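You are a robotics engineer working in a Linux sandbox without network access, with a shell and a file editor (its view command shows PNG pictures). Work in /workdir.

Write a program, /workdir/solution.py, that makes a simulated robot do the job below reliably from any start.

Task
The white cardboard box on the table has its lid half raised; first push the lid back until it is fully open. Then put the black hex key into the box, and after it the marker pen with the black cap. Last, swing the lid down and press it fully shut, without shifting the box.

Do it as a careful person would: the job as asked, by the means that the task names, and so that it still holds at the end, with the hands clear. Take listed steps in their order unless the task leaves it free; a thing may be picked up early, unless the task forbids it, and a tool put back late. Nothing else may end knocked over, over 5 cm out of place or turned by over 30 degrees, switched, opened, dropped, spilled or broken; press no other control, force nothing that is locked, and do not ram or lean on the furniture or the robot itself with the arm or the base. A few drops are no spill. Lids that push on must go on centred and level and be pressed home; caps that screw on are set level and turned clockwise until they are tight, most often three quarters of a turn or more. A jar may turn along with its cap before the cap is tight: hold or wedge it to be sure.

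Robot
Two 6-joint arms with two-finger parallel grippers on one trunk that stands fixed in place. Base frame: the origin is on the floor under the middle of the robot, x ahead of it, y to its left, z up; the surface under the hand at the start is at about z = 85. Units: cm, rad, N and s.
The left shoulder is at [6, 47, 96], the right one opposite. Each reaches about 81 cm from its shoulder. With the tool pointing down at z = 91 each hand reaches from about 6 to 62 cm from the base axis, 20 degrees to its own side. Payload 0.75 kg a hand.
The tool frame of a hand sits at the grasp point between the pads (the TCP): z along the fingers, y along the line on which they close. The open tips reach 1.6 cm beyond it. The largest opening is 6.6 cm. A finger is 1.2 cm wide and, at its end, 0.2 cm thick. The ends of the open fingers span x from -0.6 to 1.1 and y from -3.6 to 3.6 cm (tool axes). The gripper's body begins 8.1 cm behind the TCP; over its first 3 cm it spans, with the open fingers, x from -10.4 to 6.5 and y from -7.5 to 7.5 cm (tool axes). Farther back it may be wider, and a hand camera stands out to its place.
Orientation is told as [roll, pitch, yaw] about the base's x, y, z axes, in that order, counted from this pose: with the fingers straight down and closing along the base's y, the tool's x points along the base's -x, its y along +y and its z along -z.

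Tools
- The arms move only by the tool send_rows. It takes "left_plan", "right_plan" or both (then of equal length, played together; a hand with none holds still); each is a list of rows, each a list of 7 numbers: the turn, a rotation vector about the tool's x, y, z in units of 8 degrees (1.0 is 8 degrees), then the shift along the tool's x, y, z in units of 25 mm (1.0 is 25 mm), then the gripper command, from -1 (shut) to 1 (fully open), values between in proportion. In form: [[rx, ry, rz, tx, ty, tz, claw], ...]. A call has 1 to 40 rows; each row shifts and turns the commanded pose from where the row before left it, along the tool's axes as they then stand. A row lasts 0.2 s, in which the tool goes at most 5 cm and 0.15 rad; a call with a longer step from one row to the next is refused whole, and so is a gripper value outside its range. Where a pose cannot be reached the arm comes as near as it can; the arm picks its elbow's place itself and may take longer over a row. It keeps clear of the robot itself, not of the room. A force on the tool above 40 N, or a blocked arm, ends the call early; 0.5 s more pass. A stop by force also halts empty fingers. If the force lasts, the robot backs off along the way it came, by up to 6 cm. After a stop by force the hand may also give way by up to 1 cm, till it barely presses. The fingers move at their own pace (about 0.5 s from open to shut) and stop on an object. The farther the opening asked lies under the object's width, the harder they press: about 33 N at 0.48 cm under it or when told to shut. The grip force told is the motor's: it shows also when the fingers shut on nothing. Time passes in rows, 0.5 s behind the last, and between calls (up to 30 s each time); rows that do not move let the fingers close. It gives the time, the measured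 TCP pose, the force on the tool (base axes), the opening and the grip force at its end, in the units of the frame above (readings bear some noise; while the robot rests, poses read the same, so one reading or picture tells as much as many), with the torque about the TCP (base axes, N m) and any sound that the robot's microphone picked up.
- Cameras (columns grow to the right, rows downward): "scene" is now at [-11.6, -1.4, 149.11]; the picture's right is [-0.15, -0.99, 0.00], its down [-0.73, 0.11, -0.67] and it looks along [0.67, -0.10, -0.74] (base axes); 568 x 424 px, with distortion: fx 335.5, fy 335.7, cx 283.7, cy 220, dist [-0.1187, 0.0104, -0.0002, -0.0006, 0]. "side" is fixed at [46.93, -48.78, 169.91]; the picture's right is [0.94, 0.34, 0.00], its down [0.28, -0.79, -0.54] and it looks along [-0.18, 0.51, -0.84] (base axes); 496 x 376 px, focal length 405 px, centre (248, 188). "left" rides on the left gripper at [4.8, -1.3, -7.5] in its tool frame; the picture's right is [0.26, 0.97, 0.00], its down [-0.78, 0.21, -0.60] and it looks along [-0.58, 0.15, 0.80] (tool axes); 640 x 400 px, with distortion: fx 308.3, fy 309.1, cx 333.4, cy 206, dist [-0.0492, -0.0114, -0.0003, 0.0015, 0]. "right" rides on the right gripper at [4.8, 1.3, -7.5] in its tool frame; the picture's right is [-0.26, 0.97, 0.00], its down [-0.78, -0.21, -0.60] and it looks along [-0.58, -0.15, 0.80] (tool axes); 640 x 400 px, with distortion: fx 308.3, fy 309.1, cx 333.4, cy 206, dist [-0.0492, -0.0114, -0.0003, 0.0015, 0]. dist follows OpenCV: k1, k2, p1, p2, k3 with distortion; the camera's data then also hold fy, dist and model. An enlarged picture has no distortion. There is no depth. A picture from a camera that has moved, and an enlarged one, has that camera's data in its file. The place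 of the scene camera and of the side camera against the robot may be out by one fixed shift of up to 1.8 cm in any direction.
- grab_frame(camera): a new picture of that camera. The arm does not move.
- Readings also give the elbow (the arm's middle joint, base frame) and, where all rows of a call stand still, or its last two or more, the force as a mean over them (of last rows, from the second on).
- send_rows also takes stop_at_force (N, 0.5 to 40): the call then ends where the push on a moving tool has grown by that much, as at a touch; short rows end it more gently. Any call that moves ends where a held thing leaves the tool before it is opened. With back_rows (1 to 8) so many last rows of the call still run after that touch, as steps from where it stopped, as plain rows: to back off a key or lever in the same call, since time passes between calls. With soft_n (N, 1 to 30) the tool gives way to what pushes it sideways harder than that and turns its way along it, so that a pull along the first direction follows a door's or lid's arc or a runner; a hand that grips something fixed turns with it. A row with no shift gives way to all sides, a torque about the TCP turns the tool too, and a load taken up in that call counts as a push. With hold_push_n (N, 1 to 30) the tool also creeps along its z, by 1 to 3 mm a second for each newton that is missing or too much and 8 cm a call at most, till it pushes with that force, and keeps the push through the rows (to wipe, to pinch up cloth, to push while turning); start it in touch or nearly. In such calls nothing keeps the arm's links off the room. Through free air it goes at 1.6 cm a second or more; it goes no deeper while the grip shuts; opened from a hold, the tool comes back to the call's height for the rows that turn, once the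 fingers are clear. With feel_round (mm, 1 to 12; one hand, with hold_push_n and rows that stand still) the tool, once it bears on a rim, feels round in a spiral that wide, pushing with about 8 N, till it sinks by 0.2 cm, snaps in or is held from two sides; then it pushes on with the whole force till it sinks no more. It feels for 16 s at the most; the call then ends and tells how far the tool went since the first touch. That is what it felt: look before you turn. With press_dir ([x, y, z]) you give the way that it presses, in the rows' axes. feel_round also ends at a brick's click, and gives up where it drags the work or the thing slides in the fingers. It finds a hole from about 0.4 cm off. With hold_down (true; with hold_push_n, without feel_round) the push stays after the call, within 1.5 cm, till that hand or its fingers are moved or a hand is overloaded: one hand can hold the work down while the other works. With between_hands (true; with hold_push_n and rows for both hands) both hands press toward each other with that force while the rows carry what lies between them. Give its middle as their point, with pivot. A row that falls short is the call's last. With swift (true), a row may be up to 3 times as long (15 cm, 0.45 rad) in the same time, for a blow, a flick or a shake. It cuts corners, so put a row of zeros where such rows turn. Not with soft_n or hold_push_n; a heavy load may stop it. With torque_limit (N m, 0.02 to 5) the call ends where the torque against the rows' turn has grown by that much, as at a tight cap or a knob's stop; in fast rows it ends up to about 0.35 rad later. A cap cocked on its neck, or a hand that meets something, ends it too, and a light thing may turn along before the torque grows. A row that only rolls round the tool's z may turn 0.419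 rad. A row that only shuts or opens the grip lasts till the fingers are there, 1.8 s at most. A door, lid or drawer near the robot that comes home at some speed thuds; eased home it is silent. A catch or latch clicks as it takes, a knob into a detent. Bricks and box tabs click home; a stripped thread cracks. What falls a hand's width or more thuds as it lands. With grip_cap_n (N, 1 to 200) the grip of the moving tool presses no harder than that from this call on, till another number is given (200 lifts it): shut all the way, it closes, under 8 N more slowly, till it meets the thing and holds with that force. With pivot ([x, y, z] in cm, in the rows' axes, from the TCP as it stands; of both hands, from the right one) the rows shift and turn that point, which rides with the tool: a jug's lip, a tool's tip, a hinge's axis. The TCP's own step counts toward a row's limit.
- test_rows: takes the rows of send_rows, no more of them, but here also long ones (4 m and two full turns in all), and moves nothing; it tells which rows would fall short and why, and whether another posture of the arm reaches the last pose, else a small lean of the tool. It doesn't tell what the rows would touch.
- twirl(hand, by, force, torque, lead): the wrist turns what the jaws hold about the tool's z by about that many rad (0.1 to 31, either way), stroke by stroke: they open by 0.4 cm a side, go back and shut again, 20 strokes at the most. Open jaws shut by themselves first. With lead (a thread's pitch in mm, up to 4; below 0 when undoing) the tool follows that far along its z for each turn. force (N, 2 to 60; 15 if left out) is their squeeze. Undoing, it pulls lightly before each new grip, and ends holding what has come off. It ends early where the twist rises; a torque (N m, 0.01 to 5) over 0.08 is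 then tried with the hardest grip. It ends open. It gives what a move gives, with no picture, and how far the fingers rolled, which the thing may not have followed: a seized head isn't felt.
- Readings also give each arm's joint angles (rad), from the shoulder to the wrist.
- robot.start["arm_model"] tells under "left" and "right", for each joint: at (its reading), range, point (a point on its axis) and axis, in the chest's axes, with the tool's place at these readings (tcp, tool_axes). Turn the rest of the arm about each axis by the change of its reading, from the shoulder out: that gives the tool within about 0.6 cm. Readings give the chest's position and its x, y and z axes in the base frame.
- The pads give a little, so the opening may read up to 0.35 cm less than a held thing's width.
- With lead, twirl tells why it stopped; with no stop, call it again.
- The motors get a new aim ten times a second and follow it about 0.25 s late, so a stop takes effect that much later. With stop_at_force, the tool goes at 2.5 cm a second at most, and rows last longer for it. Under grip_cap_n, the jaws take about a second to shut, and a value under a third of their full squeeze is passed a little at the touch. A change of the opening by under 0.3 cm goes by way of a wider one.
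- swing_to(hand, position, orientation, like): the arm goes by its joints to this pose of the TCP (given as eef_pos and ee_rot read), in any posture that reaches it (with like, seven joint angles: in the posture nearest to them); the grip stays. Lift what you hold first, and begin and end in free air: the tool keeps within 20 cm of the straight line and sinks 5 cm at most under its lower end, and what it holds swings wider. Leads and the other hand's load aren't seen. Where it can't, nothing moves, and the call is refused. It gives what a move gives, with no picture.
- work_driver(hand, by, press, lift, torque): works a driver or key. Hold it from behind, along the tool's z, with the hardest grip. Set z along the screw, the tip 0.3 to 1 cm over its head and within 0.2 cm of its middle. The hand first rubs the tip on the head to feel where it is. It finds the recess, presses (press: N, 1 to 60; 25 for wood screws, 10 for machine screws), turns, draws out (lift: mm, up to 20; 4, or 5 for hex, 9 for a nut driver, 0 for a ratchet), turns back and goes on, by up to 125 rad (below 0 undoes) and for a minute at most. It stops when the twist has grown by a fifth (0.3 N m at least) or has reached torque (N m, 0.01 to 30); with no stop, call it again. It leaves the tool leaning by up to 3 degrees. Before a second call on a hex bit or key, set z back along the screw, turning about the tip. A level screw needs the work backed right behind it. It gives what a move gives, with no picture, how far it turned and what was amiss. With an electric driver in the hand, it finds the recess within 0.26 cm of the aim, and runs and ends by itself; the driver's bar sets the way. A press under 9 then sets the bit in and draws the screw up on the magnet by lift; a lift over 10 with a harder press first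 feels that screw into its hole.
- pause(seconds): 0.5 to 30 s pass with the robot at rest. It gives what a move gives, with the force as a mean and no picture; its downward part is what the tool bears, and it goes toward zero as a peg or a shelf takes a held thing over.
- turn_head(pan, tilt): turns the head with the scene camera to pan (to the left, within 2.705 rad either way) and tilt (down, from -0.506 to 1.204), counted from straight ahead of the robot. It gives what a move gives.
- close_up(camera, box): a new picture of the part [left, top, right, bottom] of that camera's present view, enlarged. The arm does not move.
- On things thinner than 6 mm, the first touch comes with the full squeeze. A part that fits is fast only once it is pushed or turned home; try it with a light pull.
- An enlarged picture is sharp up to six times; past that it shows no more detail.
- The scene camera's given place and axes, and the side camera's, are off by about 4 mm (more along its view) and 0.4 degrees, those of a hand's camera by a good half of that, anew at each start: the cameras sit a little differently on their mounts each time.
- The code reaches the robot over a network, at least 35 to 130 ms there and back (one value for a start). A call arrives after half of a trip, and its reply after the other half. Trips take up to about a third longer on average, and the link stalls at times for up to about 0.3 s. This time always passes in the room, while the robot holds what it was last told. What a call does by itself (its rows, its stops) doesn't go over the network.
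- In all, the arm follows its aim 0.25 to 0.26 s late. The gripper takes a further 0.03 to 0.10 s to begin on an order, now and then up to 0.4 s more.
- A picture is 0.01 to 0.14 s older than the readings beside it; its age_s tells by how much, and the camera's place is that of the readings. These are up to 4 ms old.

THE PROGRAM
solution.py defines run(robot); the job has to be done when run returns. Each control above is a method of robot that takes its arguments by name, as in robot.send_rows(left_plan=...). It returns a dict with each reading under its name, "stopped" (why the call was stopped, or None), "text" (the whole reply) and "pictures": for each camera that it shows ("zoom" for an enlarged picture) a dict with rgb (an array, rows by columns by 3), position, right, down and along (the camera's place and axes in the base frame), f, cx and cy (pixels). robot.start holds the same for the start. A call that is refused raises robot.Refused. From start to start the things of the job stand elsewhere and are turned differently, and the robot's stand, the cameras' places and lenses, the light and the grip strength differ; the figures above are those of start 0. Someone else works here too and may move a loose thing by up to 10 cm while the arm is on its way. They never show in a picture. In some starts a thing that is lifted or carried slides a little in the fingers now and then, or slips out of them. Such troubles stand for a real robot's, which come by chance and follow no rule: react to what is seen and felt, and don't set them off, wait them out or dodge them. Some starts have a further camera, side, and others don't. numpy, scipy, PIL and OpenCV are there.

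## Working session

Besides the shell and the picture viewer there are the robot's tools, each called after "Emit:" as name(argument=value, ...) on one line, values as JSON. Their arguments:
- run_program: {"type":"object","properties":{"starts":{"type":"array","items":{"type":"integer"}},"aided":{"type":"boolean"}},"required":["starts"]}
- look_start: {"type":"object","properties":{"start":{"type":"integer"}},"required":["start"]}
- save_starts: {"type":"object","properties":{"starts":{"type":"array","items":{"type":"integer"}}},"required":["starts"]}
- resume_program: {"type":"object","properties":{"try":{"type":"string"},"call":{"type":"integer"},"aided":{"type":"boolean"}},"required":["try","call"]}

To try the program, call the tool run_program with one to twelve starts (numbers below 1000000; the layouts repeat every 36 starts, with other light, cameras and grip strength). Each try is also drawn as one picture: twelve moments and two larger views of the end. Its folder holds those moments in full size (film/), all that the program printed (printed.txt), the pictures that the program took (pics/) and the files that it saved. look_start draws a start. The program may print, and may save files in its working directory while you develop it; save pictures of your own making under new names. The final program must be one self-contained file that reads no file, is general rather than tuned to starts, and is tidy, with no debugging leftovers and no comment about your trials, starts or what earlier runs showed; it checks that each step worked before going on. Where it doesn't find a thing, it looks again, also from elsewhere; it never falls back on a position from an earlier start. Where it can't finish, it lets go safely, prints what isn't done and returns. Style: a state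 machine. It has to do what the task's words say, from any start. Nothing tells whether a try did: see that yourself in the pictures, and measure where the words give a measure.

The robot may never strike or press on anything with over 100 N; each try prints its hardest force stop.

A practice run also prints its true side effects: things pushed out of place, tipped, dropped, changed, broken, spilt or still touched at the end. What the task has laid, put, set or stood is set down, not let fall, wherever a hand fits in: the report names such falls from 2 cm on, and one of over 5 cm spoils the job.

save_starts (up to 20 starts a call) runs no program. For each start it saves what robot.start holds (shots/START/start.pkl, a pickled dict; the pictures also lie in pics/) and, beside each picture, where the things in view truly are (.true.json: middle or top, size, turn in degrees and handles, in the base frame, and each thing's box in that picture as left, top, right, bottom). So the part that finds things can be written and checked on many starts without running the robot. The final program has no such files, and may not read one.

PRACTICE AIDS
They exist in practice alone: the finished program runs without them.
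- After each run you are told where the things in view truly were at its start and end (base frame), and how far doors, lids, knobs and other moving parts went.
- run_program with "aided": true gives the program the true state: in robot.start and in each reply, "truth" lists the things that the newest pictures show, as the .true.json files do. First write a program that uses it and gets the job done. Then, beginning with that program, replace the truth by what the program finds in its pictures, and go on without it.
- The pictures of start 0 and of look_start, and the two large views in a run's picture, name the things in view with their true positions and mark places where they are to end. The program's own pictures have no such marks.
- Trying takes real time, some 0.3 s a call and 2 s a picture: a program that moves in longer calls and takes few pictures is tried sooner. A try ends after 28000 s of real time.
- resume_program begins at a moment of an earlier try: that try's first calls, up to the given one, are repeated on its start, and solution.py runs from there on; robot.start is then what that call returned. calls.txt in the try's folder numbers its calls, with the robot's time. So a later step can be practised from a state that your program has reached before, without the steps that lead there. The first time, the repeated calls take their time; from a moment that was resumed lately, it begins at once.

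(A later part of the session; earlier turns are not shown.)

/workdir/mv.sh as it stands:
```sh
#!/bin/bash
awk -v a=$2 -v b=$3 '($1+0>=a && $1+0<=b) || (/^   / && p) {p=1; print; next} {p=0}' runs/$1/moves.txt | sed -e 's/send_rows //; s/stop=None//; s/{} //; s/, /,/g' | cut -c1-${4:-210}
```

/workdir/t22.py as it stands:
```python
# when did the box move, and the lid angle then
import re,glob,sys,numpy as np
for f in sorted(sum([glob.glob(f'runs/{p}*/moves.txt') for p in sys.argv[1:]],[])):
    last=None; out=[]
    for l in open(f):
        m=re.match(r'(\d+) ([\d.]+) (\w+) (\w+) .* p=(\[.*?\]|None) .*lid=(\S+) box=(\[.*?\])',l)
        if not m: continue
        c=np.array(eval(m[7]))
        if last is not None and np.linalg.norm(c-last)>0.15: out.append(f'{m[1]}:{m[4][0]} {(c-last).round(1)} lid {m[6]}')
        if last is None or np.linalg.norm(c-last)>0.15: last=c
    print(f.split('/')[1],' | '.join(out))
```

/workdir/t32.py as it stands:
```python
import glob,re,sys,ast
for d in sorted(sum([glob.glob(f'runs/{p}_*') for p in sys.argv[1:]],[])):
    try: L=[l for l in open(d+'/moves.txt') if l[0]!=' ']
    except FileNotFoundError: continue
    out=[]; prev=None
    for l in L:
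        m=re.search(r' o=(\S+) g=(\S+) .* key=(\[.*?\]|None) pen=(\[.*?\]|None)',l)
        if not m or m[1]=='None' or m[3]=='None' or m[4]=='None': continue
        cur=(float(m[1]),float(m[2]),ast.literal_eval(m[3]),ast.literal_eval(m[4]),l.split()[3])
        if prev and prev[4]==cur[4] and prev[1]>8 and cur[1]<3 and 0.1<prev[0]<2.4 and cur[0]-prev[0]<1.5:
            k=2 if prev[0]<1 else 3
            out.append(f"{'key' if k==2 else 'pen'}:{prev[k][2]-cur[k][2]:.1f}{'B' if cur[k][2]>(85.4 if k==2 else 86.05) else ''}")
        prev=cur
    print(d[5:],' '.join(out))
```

View /workdir/runs/042_start306/film.png

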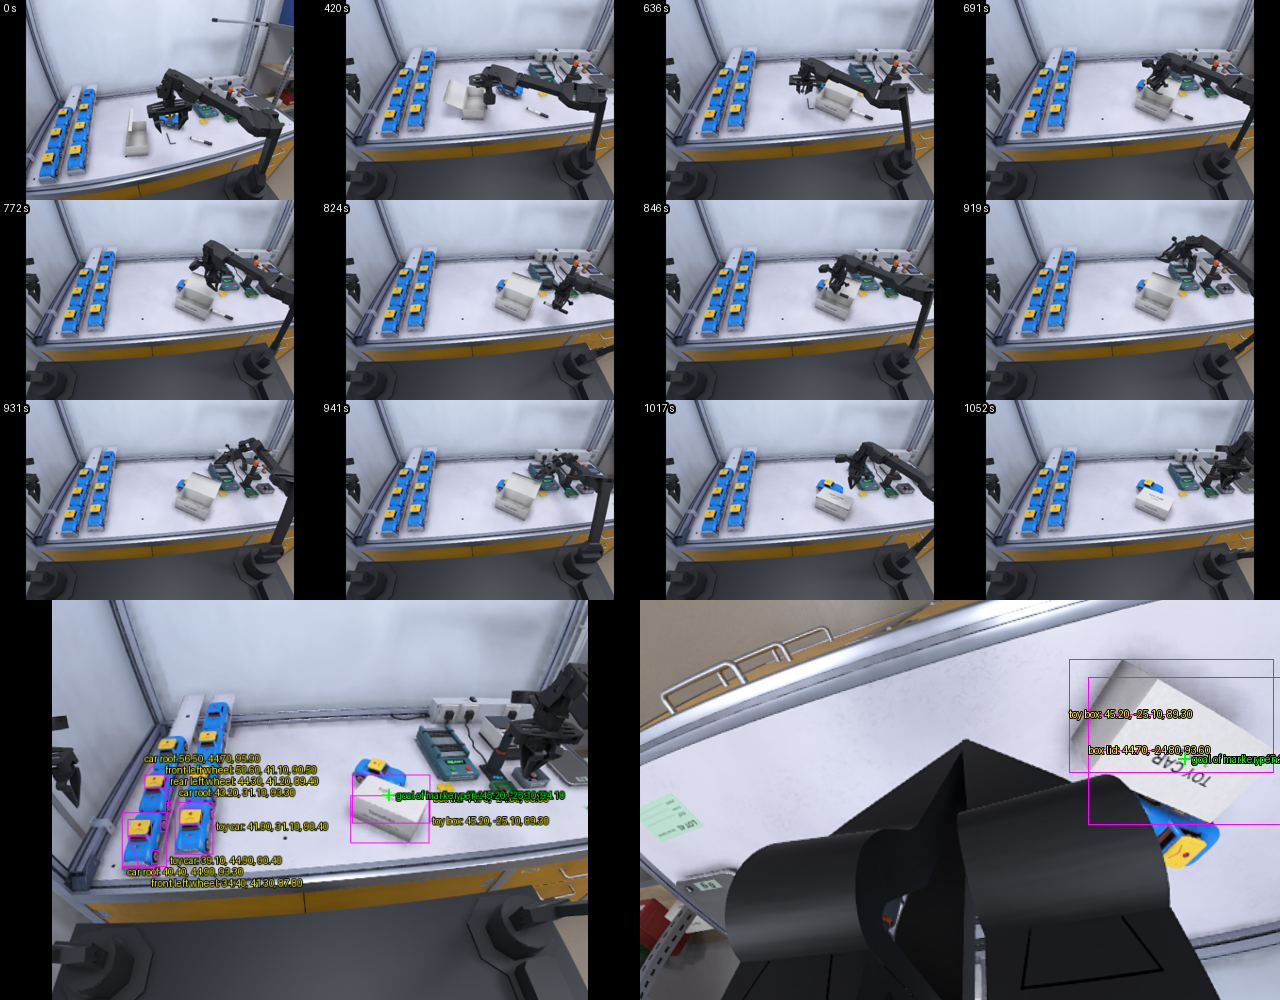

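```bash
cd /workdir; bash mv.sh 042_start306 266 304 330 | sed -e 's/ pen=.*//; s/ F=\[[^]]*\]//' | cut -c1-210; ls runs/042_start306/pics | sed -n 1,200p | tr '\n' ' '
```

```text
266 447.7 grab_frame right rows=0 {'camera': 'scene'} p=None r=None F=None o=None g=None  lid=150.0 box=[48.3,-1.7,89.3] key=[50.6,-8.1,86.5]
267 451.3 right rows=3 p=[51.92,-7.82,93.3] r=[-0.073,0.327,-3.051] o=2.57 g=0.1  lid=150.0 box=[48.3,-1.7,89.3] key=[50.6,-8.1,86.5]
268 451.3 grab_frame right rows=0 {'camera': 'scene'} p=None r=None F=None o=None g=None  lid=150.0 box=[48.3,-1.7,89.3] key=[50.6,-8.1,86.5]
269 454.6 right rows=3 p=[52.86,-8.38,91.17] r=[-0.054,0.26,-3.042] o=2.57 g=0.1  lid=150.0 box=[48.3,-1.8,89.3] key=[50.6,-8.1,86.5]
270 454.6 grab_frame right rows=0 {'camera': 'scene'} p=None r=None F=None o=None g=None  lid=150.0 box=[48.3,-1.8,89.3] key=[50.6,-8.1,86.5]
271 454.6 grab_frame right rows=0 {'camera': 'right'} p=None r=None F=None o=None g=None  lid=150.0 box=[48.3,-1.8,89.3] key=[50.6,-8.1,86.5]
272 457.9 right rows=2 p=[52.96,-8.55,91.17] r=[-0.07,0.251,-3.119] o=2.57 g=0.0  lid=150.0 box=[48.3,-1.8,89.3] key=[50.6,-8.1,86.5]
273 458.9 right rows=2 p=[53.15,-8.42,90.58] r=[-0.08,0.258,-3.131] o=2.57 g=0.0  lid=150.0 box=[48.3,-1.8,89.3] key=[50.6,-8.1,86.5]
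274 460.0 right rows=3 p=[53.1,-8.66,88.8] r=[-0.07,0.262,-3.133] o=2.57 g=0.1  lid=150.0 box=[48.3,-1.9,89.3] key=[50.6,-8.2,86.5]
275 461.0 right rows=2 p=[52.93,-8.48,87.88] r=[-0.07,0.256,-3.128] o=2.57 g=0.0  lid=150.0 box=[48.3,-1.9,89.3] key=[50.6,-8.2,86.5]
276 462.1 right rows=2 p=[52.87,-8.44,87.01] r=[-0.075,0.258,-3.128] o=2.52 g=0.0  lid=150.0 box=[48.4,-1.9,89.3] key=[50.6,-8.2,86.5]
277 465.1 right rows=12 {'hold_push_n': 2.0} p=[52.89,-8.43,87.02] r=[-0.079,0.26,-3.128] o=2.56 g=0.2  lid=150.0 box=[48.4,-1.8,89.3] key=[50.6,-8.2,86.5]
278 466.7 right rows=4 p=[52.83,-8.33,87.07] r=[-0.08,0.258,-3.13] o=1.24 g=1.8  lid=150.0 box=[48.3,-2.4,89.3] key=[50.6,-8.6,86.8]
279 468.3 right rows=5 {'hold_push_n': 2.0} p=[52.83,-8.33,87.07] r=[-0.08,0.258,-3.13] o=1.24 g=1.5  lid=150.0 box=[48.3,-2.4,89.3] key=[50.6,-8.6,86.8]
280 470.1 right rows=4 p=[52.78,-8.25,87.19] r=[-0.084,0.262,-3.129] o=0.2 g=20.9  lid=150.0 box=[47.4,-3.4,89.6] key=[50.6,-9.1,86.8]
281 470.1 grab_frame right rows=0 {'camera': 'right'} p=None r=None F=None o=None g=None  lid=150.0 box=[47.4,-3.4,89.6] key=[50.6,-9.1,86.8]
282 471.2 right rows=2 p=[52.61,-8.76,87.68] r=[-0.061,0.241,-3.122] o=0.22 g=20.8  lid=150.0 box=[47.3,-3.9,90.1] key=[50.5,-11.9,85.3]
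283 472.6 right rows=3 p=[52.93,-8.51,89.1] r=[-0.07,0.252,-3.129] o=0.22 g=20.8  lid=150.0 box=[47.6,-3.6,91.5] key=[50.5,-11.9,85.2]
284 473.5 right rows=2 p=[52.84,-8.64,89.63] r=[-0.063,0.244,-3.128] o=0.22 g=20.6  lid=150.0 box=[47.5,-3.7,92.0] key=[50.5,-11.9,85.2]
285 474.5 right rows=2 p=[52.88,-8.63,90.09] r=[-0.061,0.246,-3.121] o=0.2 g=21.1  lid=150.0 box=[47.5,-3.8,92.4] key=[50.5,-11.9,85.2]
286 476.2 right rows=3 p=[51.92,-10.69,90.74] r=[-0.064,0.252,-3.119] o=0.22 g=21.1  lid=150.0 box=[46.4,-5.8,92.7] key=[50.5,-11.9,85.2]
287 476.2 grab_frame right rows=0 {'camera': 'right'} p=None r=None F=None o=None g=None  lid=150.0 box=[46.3,-5.8,92.6] key=[50.5,-11.9,85.2]
288 476.2 grab_frame right rows=0 {'camera': 'scene'} p=None r=None F=None o=None g=None  lid=150.0 box=[46.3,-5.9,92.6] key=[50.5,-11.9,85.2]
289 481.1 right rows=2 p=[52.09,-10.6,91.45] r=[-0.073,0.26,-3.129] o=0.2 g=20.7  lid=150.0 box=[46.6,-5.7,93.3] key=[50.5,-11.9,85.2]
290 482.3 right rows=3 p=[52.75,-9.07,91.99] r=[-0.084,0.274,-3.133] o=0.2 g=21.1  lid=150.0 box=[47.2,-4.2,93.8] key=[50.5,-11.9,85.2]
291 483.3 right rows=2 p=[52.91,-8.69,91.18] r=[-0.07,0.257,-3.131] o=0.2 g=21.0  lid=150.0 box=[47.4,-3.8,93.1] key=[50.5,-11.9,85.2]
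292 484.6 right rows=1 p=[52.91,-8.66,91.16] r=[-0.07,0.257,-3.131] o=0.2 g=21.1  lid=150.0 box=[47.4,-3.7,93.0] key=[50.5,-11.9,85.2]
293 484.6 grab_frame right rows=0 {'camera': 'right'} p=None r=None F=None o=None g=None  lid=150.0 box=[47.4,-3.7,93.0] key=[50.5,-11.9,85.2]
294 489.2 right rows=2 p=[52.96,-8.52,91.13] r=[-0.061,0.26,-3.089] o=0.2 g=21.5  lid=150.0 box=[47.2,-3.8,92.9] key=[50.5,-11.9,85.2]
295 490.0 right rows=1 p=[52.9,-8.39,91.13] r=[-0.051,0.263,-3.044] o=0.2 g=21.1  lid=150.0 box=[46.9,-3.9,92.9] key=[50.5,-11.9,85.2]
296 493.6 right rows=2 p=[52.65,-8.06,90.64] r=[-0.051,0.261,-3.035] o=0.2 g=20.8  lid=150.0 box=[46.6,-3.7,92.4] key=[50.5,-11.9,85.2]
297 494.9 right rows=3 p=[52.05,-8.07,91.71] r=[-0.05,0.298,-3.044] o=0.2 g=21.1  lid=150.0 box=[46.0,-3.6,93.3] key=[50.5,-11.9,85.2]
298 496.0 right rows=2 p=[51.68,-7.79,93.37] r=[-0.068,0.333,-3.051] o=0.2 g=21.0  lid=150.0 box=[45.6,-3.4,94.8] key=[50.5,-11.9,85.2]
299 499.9 right rows=2 p=[51.56,-7.67,93.9] r=[-0.079,0.344,-3.049] o=0.2 g=20.5  lid=150.0 box=[45.5,-3.3,95.3] key=[50.5,-11.9,85.2]
300 500.9 right rows=2 p=[50.82,-7.43,95.09] r=[-0.085,0.387,-3.054] o=0.2 g=20.7  lid=150.0 box=[44.7,-3.1,96.2] key=[50.5,-11.9,85.2]
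301 501.7 right rows=1 p=[50.65,-7.22,95.41] r=[-0.096,0.398,-3.058] o=0.2 g=21.0  lid=150.0 box=[44.5,-2.9,96.5] key=[50.5,-11.9,85.2]
302 505.3 right rows=2 p=[50.35,-7.0,96.01] r=[-0.087,0.41,-3.051] o=0.2 g=21.0  lid=150.0 box=[44.2,-2.7,97.0] key=[50.5,-11.9,85.2]
303 506.3 right rows=2 p=[49.83,-6.81,97.32] r=[-0.11,0.45,-3.062] o=0.2 g=20.7  lid=150.0 box=[43.7,-2.5,98.2] key=[50.5,-11.9,85.2]
304 507.2 right rows=1 p=[49.42,-6.7,97.7] r=[-0.119,0.473,-3.067] o=0.2 g=21.2  lid=150.0 box=[43.3,-2.4,98.5] key=[50.5,-11.9,85.2]
000_left.json 000_left.png 000_right.json 000_right.png 000_scene.json 000_scene.png 000_side.json 000_side.png 009_scene.json 009_scene.png 010_zoom.json 010_zoom.png 011_zoom.json 011_zoom.png 012_zoom.json 012_zoom.png 022_scene.json 022_scene.png 024_scene.json 024_scene.png 026_scene.json 026_scene.png 027_right.json 027_right.png 030_scene.json 030_scene.png 032_scene.json 032_scene.png 034_scene.json 034_scene.png 035_right.json 035_right.png 039_scene.json 039_scene.png 041_scene.json 041_scene.png 043_scene.json 043_scene.png 045_scene.json 045_scene.png 047_scene.json 047_scene.png 111_scene.json 111_scene.png 112_zoom.json 112_zoom.png 113_zoom.json 113_zoom.png 114_zoom.json 114_zoom.png 121_scene.json 121_scene.png 123_scene.json 123_scene.png 125_scene.json 125_scene.png 127_scene.json 127_scene.png 129_right.json 129_right.png 131_scene.json 131_scene.png 133_scene.json 133_scene.png 135_scene.json 135_scene.png 137_scene.json 137_scene.png 138_right.json 138_right.png 141_scene.json 141_scene.png 143_scene.json 143_scene.png 145_scene.json 145_scene.png 147_scene.json 147_scene.png 149_scene.json 149_scene.png 150_right.json 150_right.png 161_right.json 161_right.png 168_right.json 168_right.png 169_scene.json 169_scene.png 171_right.json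 171_right.png 172_scene.json 172_scene.png 188_scene.json 188_scene.png 189_zoom.json 189_zoom.png 190_zoom.json 190_zoom.png 191_zoom.json 191_zoom.png 192_zoom.json 192_zoom.png 198_scene.json 198_scene.png 200_scene.json 200_scene.png 202_right.json 202_right.png 210_scene.json 210_scene.png 211_zoom.json 211_zoom.png 212_zoom.json 212_zoom.png 213_zoom.json 213_zoom.png 214_zoom.json 214_zoom.png 220_scene.json 220_scene.png 222_scene.json 222_scene.png 224_scene.json 224_scene.png 225_right.json 225_right.png 227_scene.json 227_scene.png 229_scene.json 229_scene.png 231_scene.json 231_scene.png 233_scene.json 233_scene.png 234_right.json 234_right.png 237_scene.json 237_scene.png 239_scene.json 239_scene.png 241_scene.json 241_scene.png 242_right.json 242_right.png 249_scene.json 249_scene.png 250_zoom.json 250_zoom.png 251_zoom.json 251_zoom.png 252_zoom.json 252_zoom.png 253_zoom.json 253_zoom.png 261_scene.json 261_scene.png 263_scene.json 263_scene.png 265_scene.json 265_scene.png 267_scene.json 267_scene.png 268_right.json 268_right.png 271_scene.json 271_scene.png 273_scene.json 273_scene.png 275_scene.json 275_scene.png 277_scene.json 277_scene.png 279_scene.json 279_scene.png 281_scene.json 281_scene.png 283_scene.json 283_scene.png 285_scene.json 285_scene.png 287_scene.json 287_scene.png 289_scene.json 289_scene.png 291_scene.json 291_scene.png 293_scene.json 293_scene.png 294_right.json 294_right.png 304_right.json 304_right.png 310_right.json 310_right.png 311_scene.json 311_scene.png 316_right.json 316_right.png 376_scene.json 376_scene.png 
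```

```bash
cd /workdir; cat src/e_things.py src/f_bench.py; sed -n 1,58p src/a_head.py
```

```text
# ---------------------------------------------------------------- the key and the pen

def strokes_of(lines, count):
    """Evenly spaced points on lines given as (x, y) to (x, y), in the plane z = 0."""
    ends = np.array(lines, float)
    return np.pad(np.linspace(ends[:, :2], ends[:, 2:], count, axis=1), ((0, 0), (0, 0), (0, 1)))


class Kind:
    """The shape and looks of a long thing, as lines in its own frame: x along it, z up as it lies.

    Some lines look black and others blank, but for a few spare ones where something else may lie close by.
    """

    def __init__(self, name, radius, core, black, blank, spare, handles, most_roll, sides):
        self.name, self.radius, self.spare, self.most_roll, self.sides = name, radius, spare, most_roll, sides
        self.handles = strokes_of(handles, 2)
        self.core = strokes_of(core, 6).reshape(-1, 3)
        self.black, self.blank = strokes_of(black, 6), strokes_of(blank, 6)


KEY = Kind("hex key", 0.25,
           core=[(-4.5, 0, -0.5, 0), (0.5, 0, 4.5, 0), (4.5, 0.6, 4.5, 3.1)],
           black=[(-4.5, 0, -2, 0), (-1.5, 0, 1, 0), (1.5, 0, 4, 0), (4.5, 0.8, 4.5, 3.1)],
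           blank=[(-4.5, -0.7, 0, -0.7), (0.5, -0.7, 4.5, -0.7), (-4.5, 0.7, -1, 0.7), (-0.5, 0.7, 3.2, 0.7),
                  (-5.2, 0, -6.2, 0), (5.2, 0, 5.2, 3.2), (3.8, 1.1, 3.8, 3.2), (4.5, 3.9, 4.5, 4.9)],
           spare=1, handles=[(-3.0, 0, 2.3, 0), (4.5, 1.9, 4.5, 2.3)], most_roll=0.22, sides=(1, -1))
PEN = Kind("marker pen", 0.9,
           core=[(-5.85, 0, -0.5, 0), (0.5, 0, 5.85, 0)],
           black=[(2.3, 0.6, 6.4, 0.6), (2.3, -0.6, 6.4, -0.6), (2.3, 0, 6.4, 0), (-6.35, -0.45, -6.35, 0.45)],
           blank=[(-5.5, 0.3, 1.5, 0.3), (-5.5, -0.3, 1.5, -0.3), (1.4, -0.5, 1.4, 0.5), (2.3, 1.7, 6.5, 1.7),
                  (2.3, -1.7, 6.5, -1.7), (8.9, -1, 8.9, 1), (-8.9, -1, -8.9, 1), (-7.5, 1.7, -5, 1.7),
                  (-7.5, -1.7, -5, -1.7)],
           spare=2, handles=[(-3.0, 0, 0.5, 0)], most_roll=0.45, sides=(1,))


class Thing:
    """A key or pen where it lies; side tells which way up, likeness how well a picture bore it out."""

    def __init__(self, kind, x, y, yaw, side, likeness=1.0):
        self.kind, self.yaw, self.side, self.likeness = kind, yaw, side, likeness
        self.frame = Frame((x, y, TABLE + kind.radius), about(UP, yaw))
        self.core = kind.core * (1, side, 1)
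        self.points = self.frame.to_world(self.core)

    def cover(self, view, margin):
        return view.cover(self.points, np.full(len(self.points), self.kind.radius + margin))

    def surroundings(self):
        """Points on the thing and just round it, all of which a look at it should take in."""
        return self.frame.to_world(self.kind.blank[:, [0, -1]].reshape(-1, 3) * (1.1, 1.3 * self.side, 1))


class Shades:
    """A picture laid flat over a patch of the table, to seek a kind of thing: how black and blank each place is."""

    PER_CM = 8

    def __init__(self, kind, view, hidden, bench, middle, half):
        self.kind, self.low, box = kind, middle[:2] - half, bench.box
        steps = np.arange(0, 2 * half, 1 / self.PER_CM)
        places = stack(self.low[0] + steps[:, None], self.low[1] + steps, TABLE + kind.radius)
        pixels, x = view.project(places), places[:, :1, 0]
        self.on_table = (x > bench.edge - 0.5) & (x < bench.FARTHEST)
        if kind is KEY and PEN in bench.things:
            hidden = hidden | bench.things[PEN].cover(view, 0.3)
        behind = box.hides(box.to_local(places[2::4, 2::4]), box.to_local(view.position))
        behind = cv2.resize(behind.astype(np.uint8), pixels.shape[:2], interpolation=cv2.INTER_NEAREST)
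        self.known = view.lookup(view.valid & ~hidden, pixels, False) & ~grow(behind, 2)
        rgb = cv2.GaussianBlur(sample(view.rgb, pixels).astype(np.float32), (0, 0), 0.8)
        rgb /= 1 + np.percentile(rgb[self.known][::7] if self.known.any() else rgb[0], 75, axis=0).astype(np.float32)
        most, least = rgb.max(axis=2), rgb.min(axis=2)
        ground = cv2.morphologyEx(cv2.blur(most, (5, 5)), cv2.MORPH_CLOSE, np.ones((3 * self.PER_CM + 1,) * 2))
        # Along the table's metal rim the ground comes in long stripes, and the dark ones tell nothing.
        along_rim = np.ones((1, 13 * self.PER_CM + 1))
        stripes = cv2.morphologyEx(cv2.erode(most, np.ones((3, 1))), cv2.MORPH_CLOSE, along_rim)
        ground = np.where(x < bench.front + 1, np.minimum(ground, stripes), ground)
        self.known &= (x >= bench.front + 1) | (ground > 0.45)
        ground = np.clip(ground, 0.4, 1.0)
        self.black = np.clip((0.9 - most / ground) / 0.55, 0, 1)
        self.blank = np.clip((least / ground - 0.35) / 0.5, 0, 1)

    def _read(self, image, points):
        """For each stroke of points: its mean where it can be seen, and how much of it can."""
        cells = np.rint((points - self.low) * self.PER_CM).astype(int).clip(0, len(image) - 1)
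        seen = self.known[cells[..., 0], cells[..., 1]]
        total = (image[cells[..., 0], cells[..., 1]] * seen).sum(axis=-1)
        return np.where(seen.sum(axis=-1) > 1, total / np.maximum(seen.sum(axis=-1), 1), 0.8), seen.mean(axis=-1)

    def match(self, side, guesses, whole=True):
        """How well guesses of (x, y, yaw, scale) fit, from 0 to 1; if whole, most of the thing has to be in sight."""
        x, y, yaw, scale = guesses.T[..., None, None]
        c, s = scale * np.cos(yaw), scale * np.sin(yaw)
        (black, seen), (blank, seen_around) = (
            self._read(image, stack(x + c * p[..., 0] - s * side * p[..., 1], y + s * p[..., 0] + c * side * p[..., 1]))
            for image, p in ((self.black, self.kind.black), (self.blank, self.kind.blank)))
        black = (black.mean(axis=1) + black.min(axis=1)) / 2
        blank = (blank.mean(axis=1) + np.sort(blank, axis=1)[:, self.kind.spare]) / 2
        unseen = np.maximum(0.8 - seen.mean(axis=1), 0) + np.maximum(0.5 - seen.min(axis=1), 0)
        unseen += np.maximum(0.6 - seen_around.mean(axis=1), 0)
        return (black + blank) / 4 + np.minimum(black, blank) / 2 - 1.5 * unseen * whole

    def guesses(self, side):
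        """Poses that put the thing's first black stroke on a black place with bare surroundings."""
        bare = cv2.blur(np.where(self.known, self.blank, 0.7).astype(np.float32), (5 * self.PER_CM,) * 2)
        likely = self.known & self.on_table & (self.black > 0.4) & (bare > 0.45)
        places = self.low + 2 * np.argwhere(likely[::2, ::2]) / self.PER_CM
        places = places[::1 + len(places) // 2500]
        yaws = np.radians(np.arange(0, 360, 4))
        middles = places[:, None] - apply(about(UP, yaws), self.kind.black[0].mean(axis=0) * (1, side, 1))[:, :2]
        return stack(middles[..., 0], middles[..., 1], yaws, 1.0).reshape(-1, 4)

    def refined(self, side, guess, room, whole=True):
        """The thing that fits best within some room round a guess."""
        (x, y, yaw, _), cost = optimise(lambda pool: -self.match(side, pool, whole), np.c_[guess - room, guess + room],
                                        1200, guess)
        return Thing(self.kind, x, y, yaw, side, -cost)


def find_again(thing, view, hidden, bench):
    """The thing as a picture from close by shows it, if what can be seen of it agrees with it lying about there."""
    shades = Shades(thing.kind, view, hidden, bench, thing.frame.position, 12)
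    guess = np.array([*thing.frame.position[:2], thing.yaw, 1])
    found = shades.refined(thing.side, guess, np.array([1.5, 1.5, 0.1, 0.1]), whole=False)
    return found if found.likeness > 0.75 else None


def find_thing(kind, view, hidden, bench, middle, half, least):
    """The thing, if the picture shows it lying within this far of a place on the table or in the box."""
    shades, found = Shades(kind, view, hidden, bench, middle, half), []
    for side in kind.sides:
        guesses = shades.guesses(side)
        if len(guesses):
            fits = [shades.match(side, part) for part in np.array_split(guesses, 1 + len(guesses) // 9000)]
            found.append(shades.refined(side, guesses[np.concatenate(fits).argmax()], np.array([0.7, 0.7, 0.1, 0.1])))
    best = max(found, key=lambda thing: thing.likeness, default=None)
    if best is None or best.likeness < least:
        return None
    # The markings lie on the side that faces the camera, so they seem shifted along the thing.
    sight = best.frame.to_local(view.position[None])[0]
    x, y, _ = best.frame.position + best.frame.axes[:, 0] * 0.8 * kind.radius * sight[0] / length(sight[1:])
    return Thing(kind, x, y, best.yaw, best.side, best.likeness)
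# ---------------------------------------------------------------- the rest of the table

def bare_table(view, box, loose):
    """The pixels that show table, empty but for the loose things: the smooth, even stretch that the box stands on."""
    light, warm, redness = view.tones(1.3)
    slope = np.hypot(*(cv2.Sobel(light, cv2.CV_32F, *order, scale=0.125) for order in ((1, 0), (0, 1))))
    card = box.silhouette(view)
    smooth = (slope < 0.025) & view.valid & ~card
    around = smooth & grow(card, 40) & ~grow(card, 8)
    around &= light >= np.percentile(light[around], 40)
    usual = [np.median(tone[around]) for tone in (light, warm, redness)]
    plain = smooth & (light > usual[0] - 0.6) & (np.abs(warm - usual[1]) < 0.13) & (np.abs(redness - usual[2]) < 0.09)
    plain = (shrink(grow(plain, 1), 1) & (slope < 0.04) | loose) & ~card
    labels, _ = ndimage.label(shrink(plain, 6))
    touching = np.bincount(labels[around | loose], minlength=labels.max() + 1)
    touching[0] = 0
    return grow((touching > 0.05 * touching.max())[labels], 9) & plain


class Bench:
    """The table as one look shows it: the box, the things, the bare places and the room that clutter may fill."""

    CORNER, CELLS = np.array([0.0, -85.0, TABLE]), (100, 170, 30)
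    TALLEST, RIM, FARTHEST, LEFT_WALL = 13, 3.3, 74, 63

    def __init__(self, box, view, things):
        self.view, self.box, self.things = view, box, things
        cells = self.CORNER + np.moveaxis(np.indices(self.CELLS), 0, -1)
        self.places = cells[:, :, 0]
        pixels = view.project(cells[:, :, :self.TALLEST + 1])
        card, loose = box.silhouette(view), np.zeros_like(view.valid)
        for thing in things.values():
            loose |= thing.cover(view, 1.5)
        bare = bare_table(view, box, loose)
        self.bare = view.lookup(bare, pixels[:, :, 0], False)
        self.behind_box = view.lookup(card, pixels[:, :, 0], False)
        # Clutter stands on the table, so it can only fill columns that look cluttered all the way down.
        clutter = grow(shrink(~bare & ~grow(card, 7), 2), 2)
        self.filled = np.zeros(self.CELLS, bool)
        self.filled[:, :, :self.TALLEST + 1] = np.logical_and.accumulate(view.lookup(clutter, pixels, True), axis=2)
        self.front = int(np.median(self.bare.argmax(axis=0)[self.bare.any(axis=0)]))
        self.edge = self.front - self.RIM
        self.filled[:self.front + 2] = False
        self._fields = {}

    def _cells(self, points):
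        return tuple(np.moveaxis(np.rint(points - self.CORNER).astype(int).clip(0, np.array(self.CELLS) - 1), -1, 0))

    def _field(self, without):
        """Distances from clutter in space, and from the edge of the bare table, with one thing left out."""
        if without not in self._fields:
            filled = self.filled.copy()
            for kind, thing in self.things.items():
                if kind is not without and not self.in_box(thing):
                    filled[self._cells(thing.points)] = True
                    filled[self._cells(thing.points + kind.radius * UP)] = True
            self._fields[without] = (ndimage.distance_transform_edt(~filled) - 0.5,
                                     ndimage.distance_transform_edt(self.bare & ~filled.any(axis=2)) - 0.5)
        return self._fields[without]

    def in_box(self, thing):
        return self.box.outside(self.box.to_local(thing.points)).max() < 0.5

    def clutter_gaps(self, points, without=None):
        above = np.maximum(points[..., 2] - TABLE - self.CELLS[2], 0)
        return np.minimum(self._field(without)[0][self._cells(points)] + above, self.LEFT_WALL - points[..., 1])

    def bare_around(self, points, without):
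        """How far the table is bare round these points."""
        from_box = self.box.outside(self.box.to_local(points)) - 1.0
        return np.minimum(self._field(without)[1][self._cells(points)[:2]], from_box)

    def note(self, kind, thing):
        """Records where a thing lies now, or with None that it does not lie on the table."""
        self.things = {other: known for other, known in {**self.things, kind: thing}.items() if known is not None}
        self._fields = {}

    def block(self, points):
        self.filled[self._cells(points)] = True
        self._fields = {}

    def gaps(self, centres, radii, lid, without=None):
        """The gaps from these balls to the lid, and to the walls and the clutter."""
        local = self.box.to_local(centres).astype(np.float32)
        rest = np.minimum(self.box.wall_gaps(local), self.clutter_gaps(centres, without))
        return self.box.lid_gaps(local, np.float32(lid)) - radii, rest - radii

    def room(self, centres, radii, lid=None, without=None):
        """The least gap from these balls to anything that stands on the table."""
        return np.minimum(*self.gaps(centres, radii, self.box.lid if lid is None else lid, without)).min(axis=-1)


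def height_of(frames, balls):
    """How far the lowest of these balls is above the table."""
    return (frames.axes[..., 2, :] @ balls[:, :3].T - balls[:, 3]).min(axis=-1) + frames.position[..., 2] - TABLE
"""Opens the box, puts the hex key and then the marker pen into it, and presses the lid shut.

A state machine (Job, at the end) alternates between looking at the table and one short action, so every step is
checked by the look that follows it. Everything is placed in the scene camera's frame; each arm learns how far its
readings are off that frame by looking at the box with its own camera. Units are cm, rad and N.
"""
import copy
import functools
import itertools
from collections import Counter, namedtuple
from enum import Enum

import cv2
import numpy as np
from scipy import ndimage
from scipy.spatial.transform import Rotation

TABLE = 85.0
AHEAD, LEFT, UP = np.eye(3)
IMPOSSIBLE = 10.0
RANDOM = np.random.default_rng(0)


class Trouble(Exception):
    """A step did not go as planned."""


# ---------------------------------------------------------------- geometry

def length(vectors):
    return np.linalg.norm(vectors, axis=-1)


def unit(vectors):
    return vectors / np.maximum(length(vectors), 1e-12)[..., None]


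def dot(first, second):
    return (first * second).sum(axis=-1)


def stack(*parts):
    return np.stack(np.broadcast_arrays(*parts), axis=-1)


def wrap(angle):
    return (angle + np.pi) % (2 * np.pi) - np.pi


def heading(angle):
    return stack(np.cos(angle), np.sin(angle), 0.0)


def rot(vectors):
    vectors = np.asarray(vectors, float)
    return Rotation.from_rotvec(vectors.reshape(-1, 3)).as_matrix().reshape(vectors.shape + (3,))
```

```bash
cd /workdir; grep -h "  grip 0.0 -> " runs/03[6-9]_*/log.txt runs/04*/log.txt | sed 's/.*-> //; s/ .*//' | sort -n | uniq -c | awk '{printf "%s:%s ",$2,$1}'; echo; python t22.py 042 | cut -c1-220; python t32.py 042; cat src/c_box.py | sed -n 1,122p
```

```text
0.0:102 0.2:1 0.41:1 0.42:3 0.43:2 0.44:6 0.45:5 0.46:11 0.47:2 0.48:13 0.49:11 0.5:1 0.51:2 1.52:2 1.54:10 1.55:16 1.56:19 1.57:8 1.58:2 1.6:1 
042_start302 659:l [-0.2  0.2  0. ] lid -0.0
042_start303 64:r [0.2 0.1 0.1] lid 83.8 | 65:r [ 0.2  0.  -0.1] lid 83.8 | 69:r [0.2 0.  0.1] lid 86.9 | 71:r [ 0.2  0.  -0.1] lid 87.4 | 312:r [-0.2 -0.4  0. ] lid 150.0 | 526:l [-0.3  0.3  0. ] lid 150.0 | 664:l [ 0.2
042_start304 591:r [-0.2 -0.1  0. ] lid -0.0
042_start305 
042_start306 278:r [ 0.  -0.6  0. ] lid 150.0 | 280:r [-0.9 -1.   0.3] lid 150.0 | 282:r [-0.1 -0.5  0.5] lid 150.0 | 283:r [0.3 0.3 1.4] lid 150.0 | 284:r [-0.1 -0.1  0.5] lid 150.0 | 285:r [ 0.  -0.1  0.4] lid 150.0 | 
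042_start307 
042_start308 
042_start309 659:l [-0.4  0.4  0. ] lid -0.0
042_start310 544:l [ 0.2 -0.3  0. ] lid -0.0 | 545:l [-0.3  0.3  0. ] lid -0.0
042_start337 165:l [ 0.  -0.2  0. ] lid 101.3 | 169:l [ 0.  -0.2  0. ] lid 106.4 | 482:r [0.2 0.1 0. ] lid 150.0
042_start302 key:0.8B pen:0.0 pen:1.6B
042_start303 key:2.5B pen:0.0 pen:1.1B
042_start304 key:0.8B pen:0.2B
042_start305 key:2.2B pen:0.0 pen:0.4B
042_start306 key:0.0 key:0.1B pen:0.1B
042_start307 key:1.5B pen:1.2B
042_start308 key:0.1 key:1.8B pen:1.1B
042_start309 key:1.8B key:0.9B pen:0.8B
042_start310 key:1.9B pen:1.4B
042_start337 key:0.1 key:1.8B pen:0.9B pen:0.4B
# ---------------------------------------------------------------- the box

class Box:
    """The box in its own frame: origin under its middle, x along it, y toward the hinge."""

    HALF_LENGTH, HALF_WIDTH, HEIGHT, FLOOR, CARD = 9.65, 5.52, 8.64, 0.33, 0.1
    LID, LID_HALF, FLAP, FLAP_INSET, FLAP_SETBACK = 10.96, 9.76, 1.5, 0.47, 0.12
    HINGE = np.array([0.0, 5.54, 8.7])
    HALF_RAISED, UPRIGHT, TOPPLED, OPEN = np.radians([75, 85, 135, 150])

    def __init__(self, x, y, yaw, lid):
        self.origin = np.array([x, y, TABLE])
        self.yaw, self.lid = yaw, lid
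        self.axes = about(UP, yaw)

    def with_lid(self, lid):
        return Box(*self.origin[:2], self.yaw, lid)

    def to_world(self, points):
        return np.asarray(points) @ self.axes.T + self.origin

    def to_local(self, points):
        return (np.asarray(points) - self.origin) @ self.axes

    def apart(self, other):
        """The most that a corner lies off the other box's."""
        return length(self.origin - other.origin) + 11 * abs(wrap(self.yaw - other.yaw))

    @staticmethod
    def lid_axes(lid):
        """Directions from the hinge to the free edge, and out of the lid's inner face."""
        c, s = np.cos(lid), np.sin(lid)
        return stack(0.0, -c, s), stack(0.0, -s, -c)

    def panels(self):
        """Corner and two sides of each panel: four walls, floor, lid and flap."""
        a, b, h = self.HALF_LENGTH, self.HALF_WIDTH, self.HEIGHT
        out, inner = self.lid_axes(self.lid)
        along, across, up = 2 * a * AHEAD, 2 * b * LEFT, h * UP
        corner = np.array([-a, -b, 0])
        flap = self.HINGE + (self.LID - self.FLAP_SETBACK) * out + (self.FLAP_INSET - a, 0, 0)
        return np.array([
            (corner, along, up), (corner + across, along, up), (corner, across, up), (corner + along, across, up),
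            (corner, along, across), (self.HINGE - self.LID_HALF * AHEAD, 2 * self.LID_HALF * AHEAD, self.LID * out),
            (flap, along * (1 - self.FLAP_INSET / a), self.FLAP * inner)])

    def twin_lid(self, eye):
        """The other angle at which the lid's free edge would show at the same place."""
        _, y, z = self.to_local(eye) - self.HINGE - self.LID * self.lid_axes(self.lid)[0]
        return wrap(2 * np.arctan2(z, -y) - self.lid) + np.pi

    def edges(self, eye):
        """Start and run of each edge; of the walls, those of the faces that are turned to the eye."""
        half, lines = np.array([self.HALF_LENGTH, self.HALF_WIDTH, 0]), []
        signs = np.array([(-1, -1, 0), (1, -1, 0), (1, 1, 0), (-1, 1, 0)])
        for sign, following in zip(signs, np.roll(signs, -1, axis=0)):
            normal, along = (sign + following) / 2, (following - sign) / 2
            inner, inner_corner = eye @ normal < half @ np.abs(normal), (eye * sign < half)[:2].all()
            start, run = sign * half - inner * self.CARD * normal, 2 * half * along
            lines += [(start + inner * self.FLOOR * UP, run), (start + self.HEIGHT * UP, run),
                      (sign * (half - inner_corner * self.CARD), self.HEIGHT * UP)]
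        for corner, first, second in self.panels()[5:]:
            lines += [(corner + second, first), (corner, second), (corner + first, second)]
        return np.array(lines)

    def outline(self, spacing, view=None):
        """Points on the edges in the box frame, and the edges' directions there; with a view, those that it shows."""
        eye = 99 * UP if view is None else self.to_local(view.position)
        points, directions = [], []
        for start, run in self.edges(eye):
            count = max(1, int(round(length(run) / spacing)))
            points.append(start + np.outer((np.arange(count) + 0.5) / count, run))
            directions.append(np.tile(unit(run), (count, 1)))
        points, directions = np.vstack(points), np.vstack(directions)
        seen = slice(None) if view is None else ~self.hides(points, eye)
        return points[seen], directions[seen]

    def hides(self, points, eye):
        """Which points a panel hides from the eye (both in the box frame)."""
        rays = eye - points
        distance, hidden = length(rays), False
        for corner, first, second in self.panels():
            normal = unit(np.cross(first, second))
            gap, rate = (corner - points) @ normal, rays @ normal
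            share = gap / np.where(np.abs(rate) < 1e-9, 1e-9, rate)
            hit = points + share[..., None] * rays - corner
            u, v = hit @ first / (first @ first), hit @ second / (second @ second)
            within = (u > 0) & (u < 1) & (v > 0) & (v < 1)
            hidden = hidden | (within & (share * distance > 0.25) & (np.abs(gap) > 0.1) & (share < 1))
        return hidden

    def silhouette(self, view):
        mask = np.zeros((view.height, view.width), np.uint8)
        for corner, first, second in self.panels():
            quad = self.to_world([corner, corner + first, corner + first + second, corner + second])
            cv2.fillConvexPoly(mask, np.rint(np.clip(view.project(quad), -9e3, 9e3)).astype(np.int32), 1)
        return mask > 0

    def from_lid(self, points, lid):
        """Box-frame points as: along the hinge, out from it, and off the lid's inner face."""
        y, z = points[..., 1] - self.HINGE[1], points[..., 2] - self.HINGE[2]
        c, s = np.cos(lid), np.sin(lid)
        return points[..., 0], z * s - y * c, -y * s - z * c

    def lid_gaps(self, points, lid):
        """How far box-frame points are from the lid and its flap."""
        along, out, off = self.from_lid(points, lid)
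        sheet = (out - np.clip(out, 0, self.LID)) ** 2 + off ** 2
        flap = (out - self.LID + self.FLAP_SETBACK) ** 2 + (off - np.clip(off, 0, self.FLAP)) ** 2
        return np.sqrt(np.maximum(np.abs(along) - self.HALF_LENGTH, 0) ** 2 + np.minimum(sheet, flap))

    def under_open_lid(self, points):
        x, y, _ = self.to_local(points).T
        return (np.abs(x) < self.LID_HALF + 1) & (y > self.HALF_WIDTH) & (y < self.HALF_WIDTH + self.LID)

    def outside(self, points):
        """How far box-frame points lie outside the walls, seen from above; negative is inside."""
        x, y = np.abs(points[..., 0]) - self.HALF_LENGTH, np.abs(points[..., 1]) - self.HALF_WIDTH
        return np.sqrt(np.maximum(x, 0) ** 2 + np.maximum(y, 0) ** 2) + np.minimum(np.maximum(x, y), 0)

    def wall_gaps(self, points):
        return np.sqrt(self.outside(points) ** 2 + np.maximum(points[..., 2] - self.HEIGHT, 0) ** 2)
```

```bash
cd /workdir; grep -E "measure_box|  plan |PRINT|plan_stroke" runs/042_start303/log.txt | cut -c1-150; bash mv.sh 042_start303 308 316 330 | sed -e 's/ pen=.*//; s/ F=\[[^]]*\]//' | cut -c1-170;  bash mv.sh 042_start303 521 530 330 | sed -e 's/ key=.* pen/ pen/; s/ F=\[[^]]*\]//' | cut -c1-170; cat t22.py
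```

```text
[ 13    15s]   measure_box box [51.21  7.81] yaw 223.1 lid 75.4 | err [0.81 0.61] 0.1 true lid 74.9 q 0.87 seen 0.98 (0.9s)
[ 15    15s]   plan hex key lid 150 rl cost 3.95 grip [0.4  0.02 0.04 1.26] spot [41.77 -9.44] (20.9s)
[ 15    15s]   plan hex key lid 75 r'l cost 3.95 grip [0.57 0.05 0.02 1.51] spot [41.41 -9.98] (17.4s)
[ 15    15s]   plan marker pen lid 150 rl cost 4.05 grip [0.93 0.07 0.01 0.67] spot [38.66 -6.39] (13.1s)
[ 15    15s]   plan marker pen lid 75 r'l cost 4.25 grip [0.47 0.13 0.03 0.03] spot [38.77 -6.46] (18.7s)
[ 15    15s]   plan_stroke right to 135 cost 0.44 open 0.0 n [ 1.92  0.87  0.4   6.85  8.67 -0.09 -0.1  -0.02 -0.03] (2.0s)
[111   168s]   measure_box box [51.93  7.9 ] yaw 226.5 lid 152.2 | err [0.73 0.6 ] 0.5 true lid 150.0 q 0.84 seen 1.00 q 0.73 seen 1.00 (1.5s)
[113   168s]   plan hex key lid 150 rr cost 4.25 grip [ 0.69  0.01 -0.    0.  ] spot [ 49.31 -21.25] (21.9s)
[147   248s] PRINT FETCH: the right arm: stopped in row 3 (right hand): the held thing left the tool; the commanded pose is now the measured 
[165   268s]   measure_box box [51.93  7.9 ] yaw 226.6 lid 152.3 | err [0.73 0.6 ] 0.6 true lid 150.0 q 0.84 seen 1.00 q 0.72 seen 1.00 (1.4s)
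[167   268s]   plan hex key lid 150 r cost 3.90 grip [ 0.58  0.34 -0.04  0.  ] spot [50.09  6.85] (21.8s)
[330   544s] PRINT The hex key lies in the box.
[341   559s]   measure_box box [51.71  7.54] yaw 227.5 lid 152.3 | err [0.81 0.64] 0.5 true lid 150.0 q 0.84 seen 1.00 q 0.72 seen 1.00 (1.0s)
[342   559s]   plan marker pen lid 150 rl cost 4.34 grip [0.55 0.13 0.03 1.44] spot [38.95 -6.37] (10.1s)
[423   668s]   measure_box box [51.7   7.54] yaw 227.5 lid 152.3 | err [0.8  0.64] 0.5 true lid 150.0 q 0.84 seen 1.00 q 0.72 seen 1.00 (1.1s)
[424   668s]   plan marker pen lid 150 l cost 2.40 grip [ 0.28 -0.21  0.22  1.59] spot [53.19  6.62] (3.4s)
[544   854s] PRINT The marker pen lies in the box.
[553   865s]   measure_box box [51.49  7.88] yaw 228.1 lid 151.8 | err [0.79 0.68] 0.1 true lid 150.0 q 0.84 seen 0.97 q 0.72 seen 0.96 (1.1s)
[553   865s]   plan_stroke right to 65 cost 0.51 open 6.6 n [ 0.22  0.22  0.99  8.35  9.03 -0.03 -0.   -0.04 -0.41] (5.6s)
[636   972s]   measure_box box [51.6   7.84] yaw 228.2 lid 4.5 | err [0.9  0.64] 0.2 true lid 5.0 q 0.79 seen 0.88 q 0.50 seen 0.95 (1.0s)
[636   972s]   plan_stroke left to 0 cost 0.44 open 0.0 n [-2.35  0.34 -0.19 -0.02  9.24  0.02 -0.15 -0.05  0.  ] (1.1s)
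[679  1031s]   measure_box box [51.55  8.  ] yaw 229.2 lid -0.7 | err [0.95 0.6 ] 0.2 true lid -0.0 q 0.71 seen 1.00 (0.5s)
[679  1031s] PRINT Done: key and pen are in the box, its lid is shut.
308 514.4 right rows=2 p=[47.49,5.89,89.73] r=[0.05,0.62,-2.363] o=0.44 g=21.9  lid=150.0 box=[51.2,7.3,89.3] key=[49.7,5.0,88.9]
309 515.4 right rows=2 p=[47.59,5.87,88.88] r=[0.058,0.6,-2.367] o=0.44 g=22.0  lid=150.0 box=[51.2,7.2,89.4] key=[49.8,5.0,88.1]
310 518.1 right rows=4 p=[47.61,5.88,88.88] r=[0.059,0.6,-2.367] o=1.22 g=0.1  lid=150.0 box=[51.2,7.2,89.3] key=[50.3,5.0,85.6]
311 519.1 right rows=2 p=[47.59,5.9,88.79] r=[0.072,0.605,-2.349] o=1.22 g=0.0  lid=150.0 box=[51.1,7.2,89.3] key=[50.3,5.0,85.7]
312 520.5 right rows=4 p=[47.15,5.62,88.9] r=[0.05,0.613,-2.367] o=1.22 g=0.0  lid=150.0 box=[51.0,6.9,89.3] key=[50.1,4.7,85.6]
313 522.1 right rows=5 p=[47.29,5.63,91.35] r=[0.044,0.667,-2.374] o=1.22 g=0.0  lid=150.0 box=[50.9,6.9,89.3] key=[50.1,4.7,85.6]
314 523.1 right rows=2 p=[47.25,5.62,92.36] r=[0.044,0.688,-2.365] o=1.22 g=0.0  lid=150.0 box=[50.9,6.9,89.3] key=[50.1,4.7,85.6]
315 524.2 right rows=2 p=[47.21,5.56,93.43] r=[0.042,0.712,-2.365] o=1.22 g=0.0  lid=150.0 box=[50.9,6.9,89.3] key=[50.1,4.7,85.6]
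316 525.2 right rows=2 p=[47.12,5.39,94.2] r=[0.03,0.733,-2.365] o=1.22 g=0.0  lid=150.0 box=[50.9,6.9,89.3] key=[50.1,4.7,85.6]
521 822.9 left rows=2 p=[52.56,8.08,90.67] r=[-0.389,0.04,0.82] o=1.56 g=21.7  lid=150.0 box=[50.9,6.9,89.3] pen=[51.4,6.4,89.1]
522 823.9 left rows=2 p=[52.76,7.93,89.88] r=[-0.358,0.042,0.822] o=1.56 g=22.4  lid=150.0 box=[50.9,6.9,89.3] pen=[51.6,6.3,88.3]
523 824.9 left rows=2 p=[52.86,7.87,89.03] r=[-0.342,0.036,0.824] o=1.56 g=22.3  lid=150.0 box=[50.9,6.9,89.3] pen=[51.7,6.3,87.4]
524 827.5 left rows=4 p=[52.86,7.86,89.02] r=[-0.342,0.037,0.822] o=2.48 g=0.0  lid=150.0 box=[50.9,7.0,89.3] pen=[51.8,6.6,86.3]
525 828.5 left rows=2 p=[52.69,7.88,88.49] r=[-0.339,0.044,0.825] o=2.48 g=0.1  lid=150.0 box=[50.9,7.0,89.3] pen=[51.8,6.6,86.3]
526 830.1 left rows=5 p=[52.43,8.16,89.67] r=[-0.368,0.039,0.826] o=2.48 g=0.0  lid=150.0 box=[50.7,7.2,89.3] pen=[51.6,6.8,86.3]
527 831.5 left rows=4 p=[52.31,8.28,91.6] r=[-0.412,0.031,0.82] o=2.48 g=0.0  lid=150.0 box=[50.7,7.2,89.3] pen=[51.6,6.8,86.3]
528 832.5 left rows=2 p=[52.19,8.25,92.44] r=[-0.438,0.036,0.817] o=2.48 g=0.0  lid=150.0 box=[50.7,7.2,89.3] pen=[51.6,6.8,86.3]
529 833.5 left rows=2 p=[52.21,8.49,93.26] r=[-0.459,0.034,0.818] o=2.48 g=0.2  lid=150.0 box=[50.7,7.2,89.3] pen=[51.6,6.8,86.3]
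530 834.5 left rows=2 p=[51.89,8.65,94.18] r=[-0.478,0.038,0.818] o=2.48 g=0.0  lid=150.0 box=[50.7,7.2,89.3] pen=[51.6,6.8,86.3]
# when did the box move, and the lid angle then
import re,glob,sys,numpy as np
for f in sorted(sum([glob.glob(f'runs/{p}*/moves.txt') for p in sys.argv[1:]],[])):
    last=None; out=[]
    for l in open(f):
        m=re.match(r'(\d+) ([\d.]+) (\w+) (\w+) .* p=(\[.*?\]|None) .*lid=(\S+) box=(\[.*?\])',l)
        if not m: continue
        c=np.array(eval(m[7]))
        if last is not None and np.linalg.norm(c-last)>0.15: out.append(f'{m[1]}:{m[4][0]} {(c-last).round(1)} lid {m[6]}')
        if last is None or np.linalg.norm(c-last)>0.15: last=c
    print(f.split('/')[1],' | '.join(out))
```

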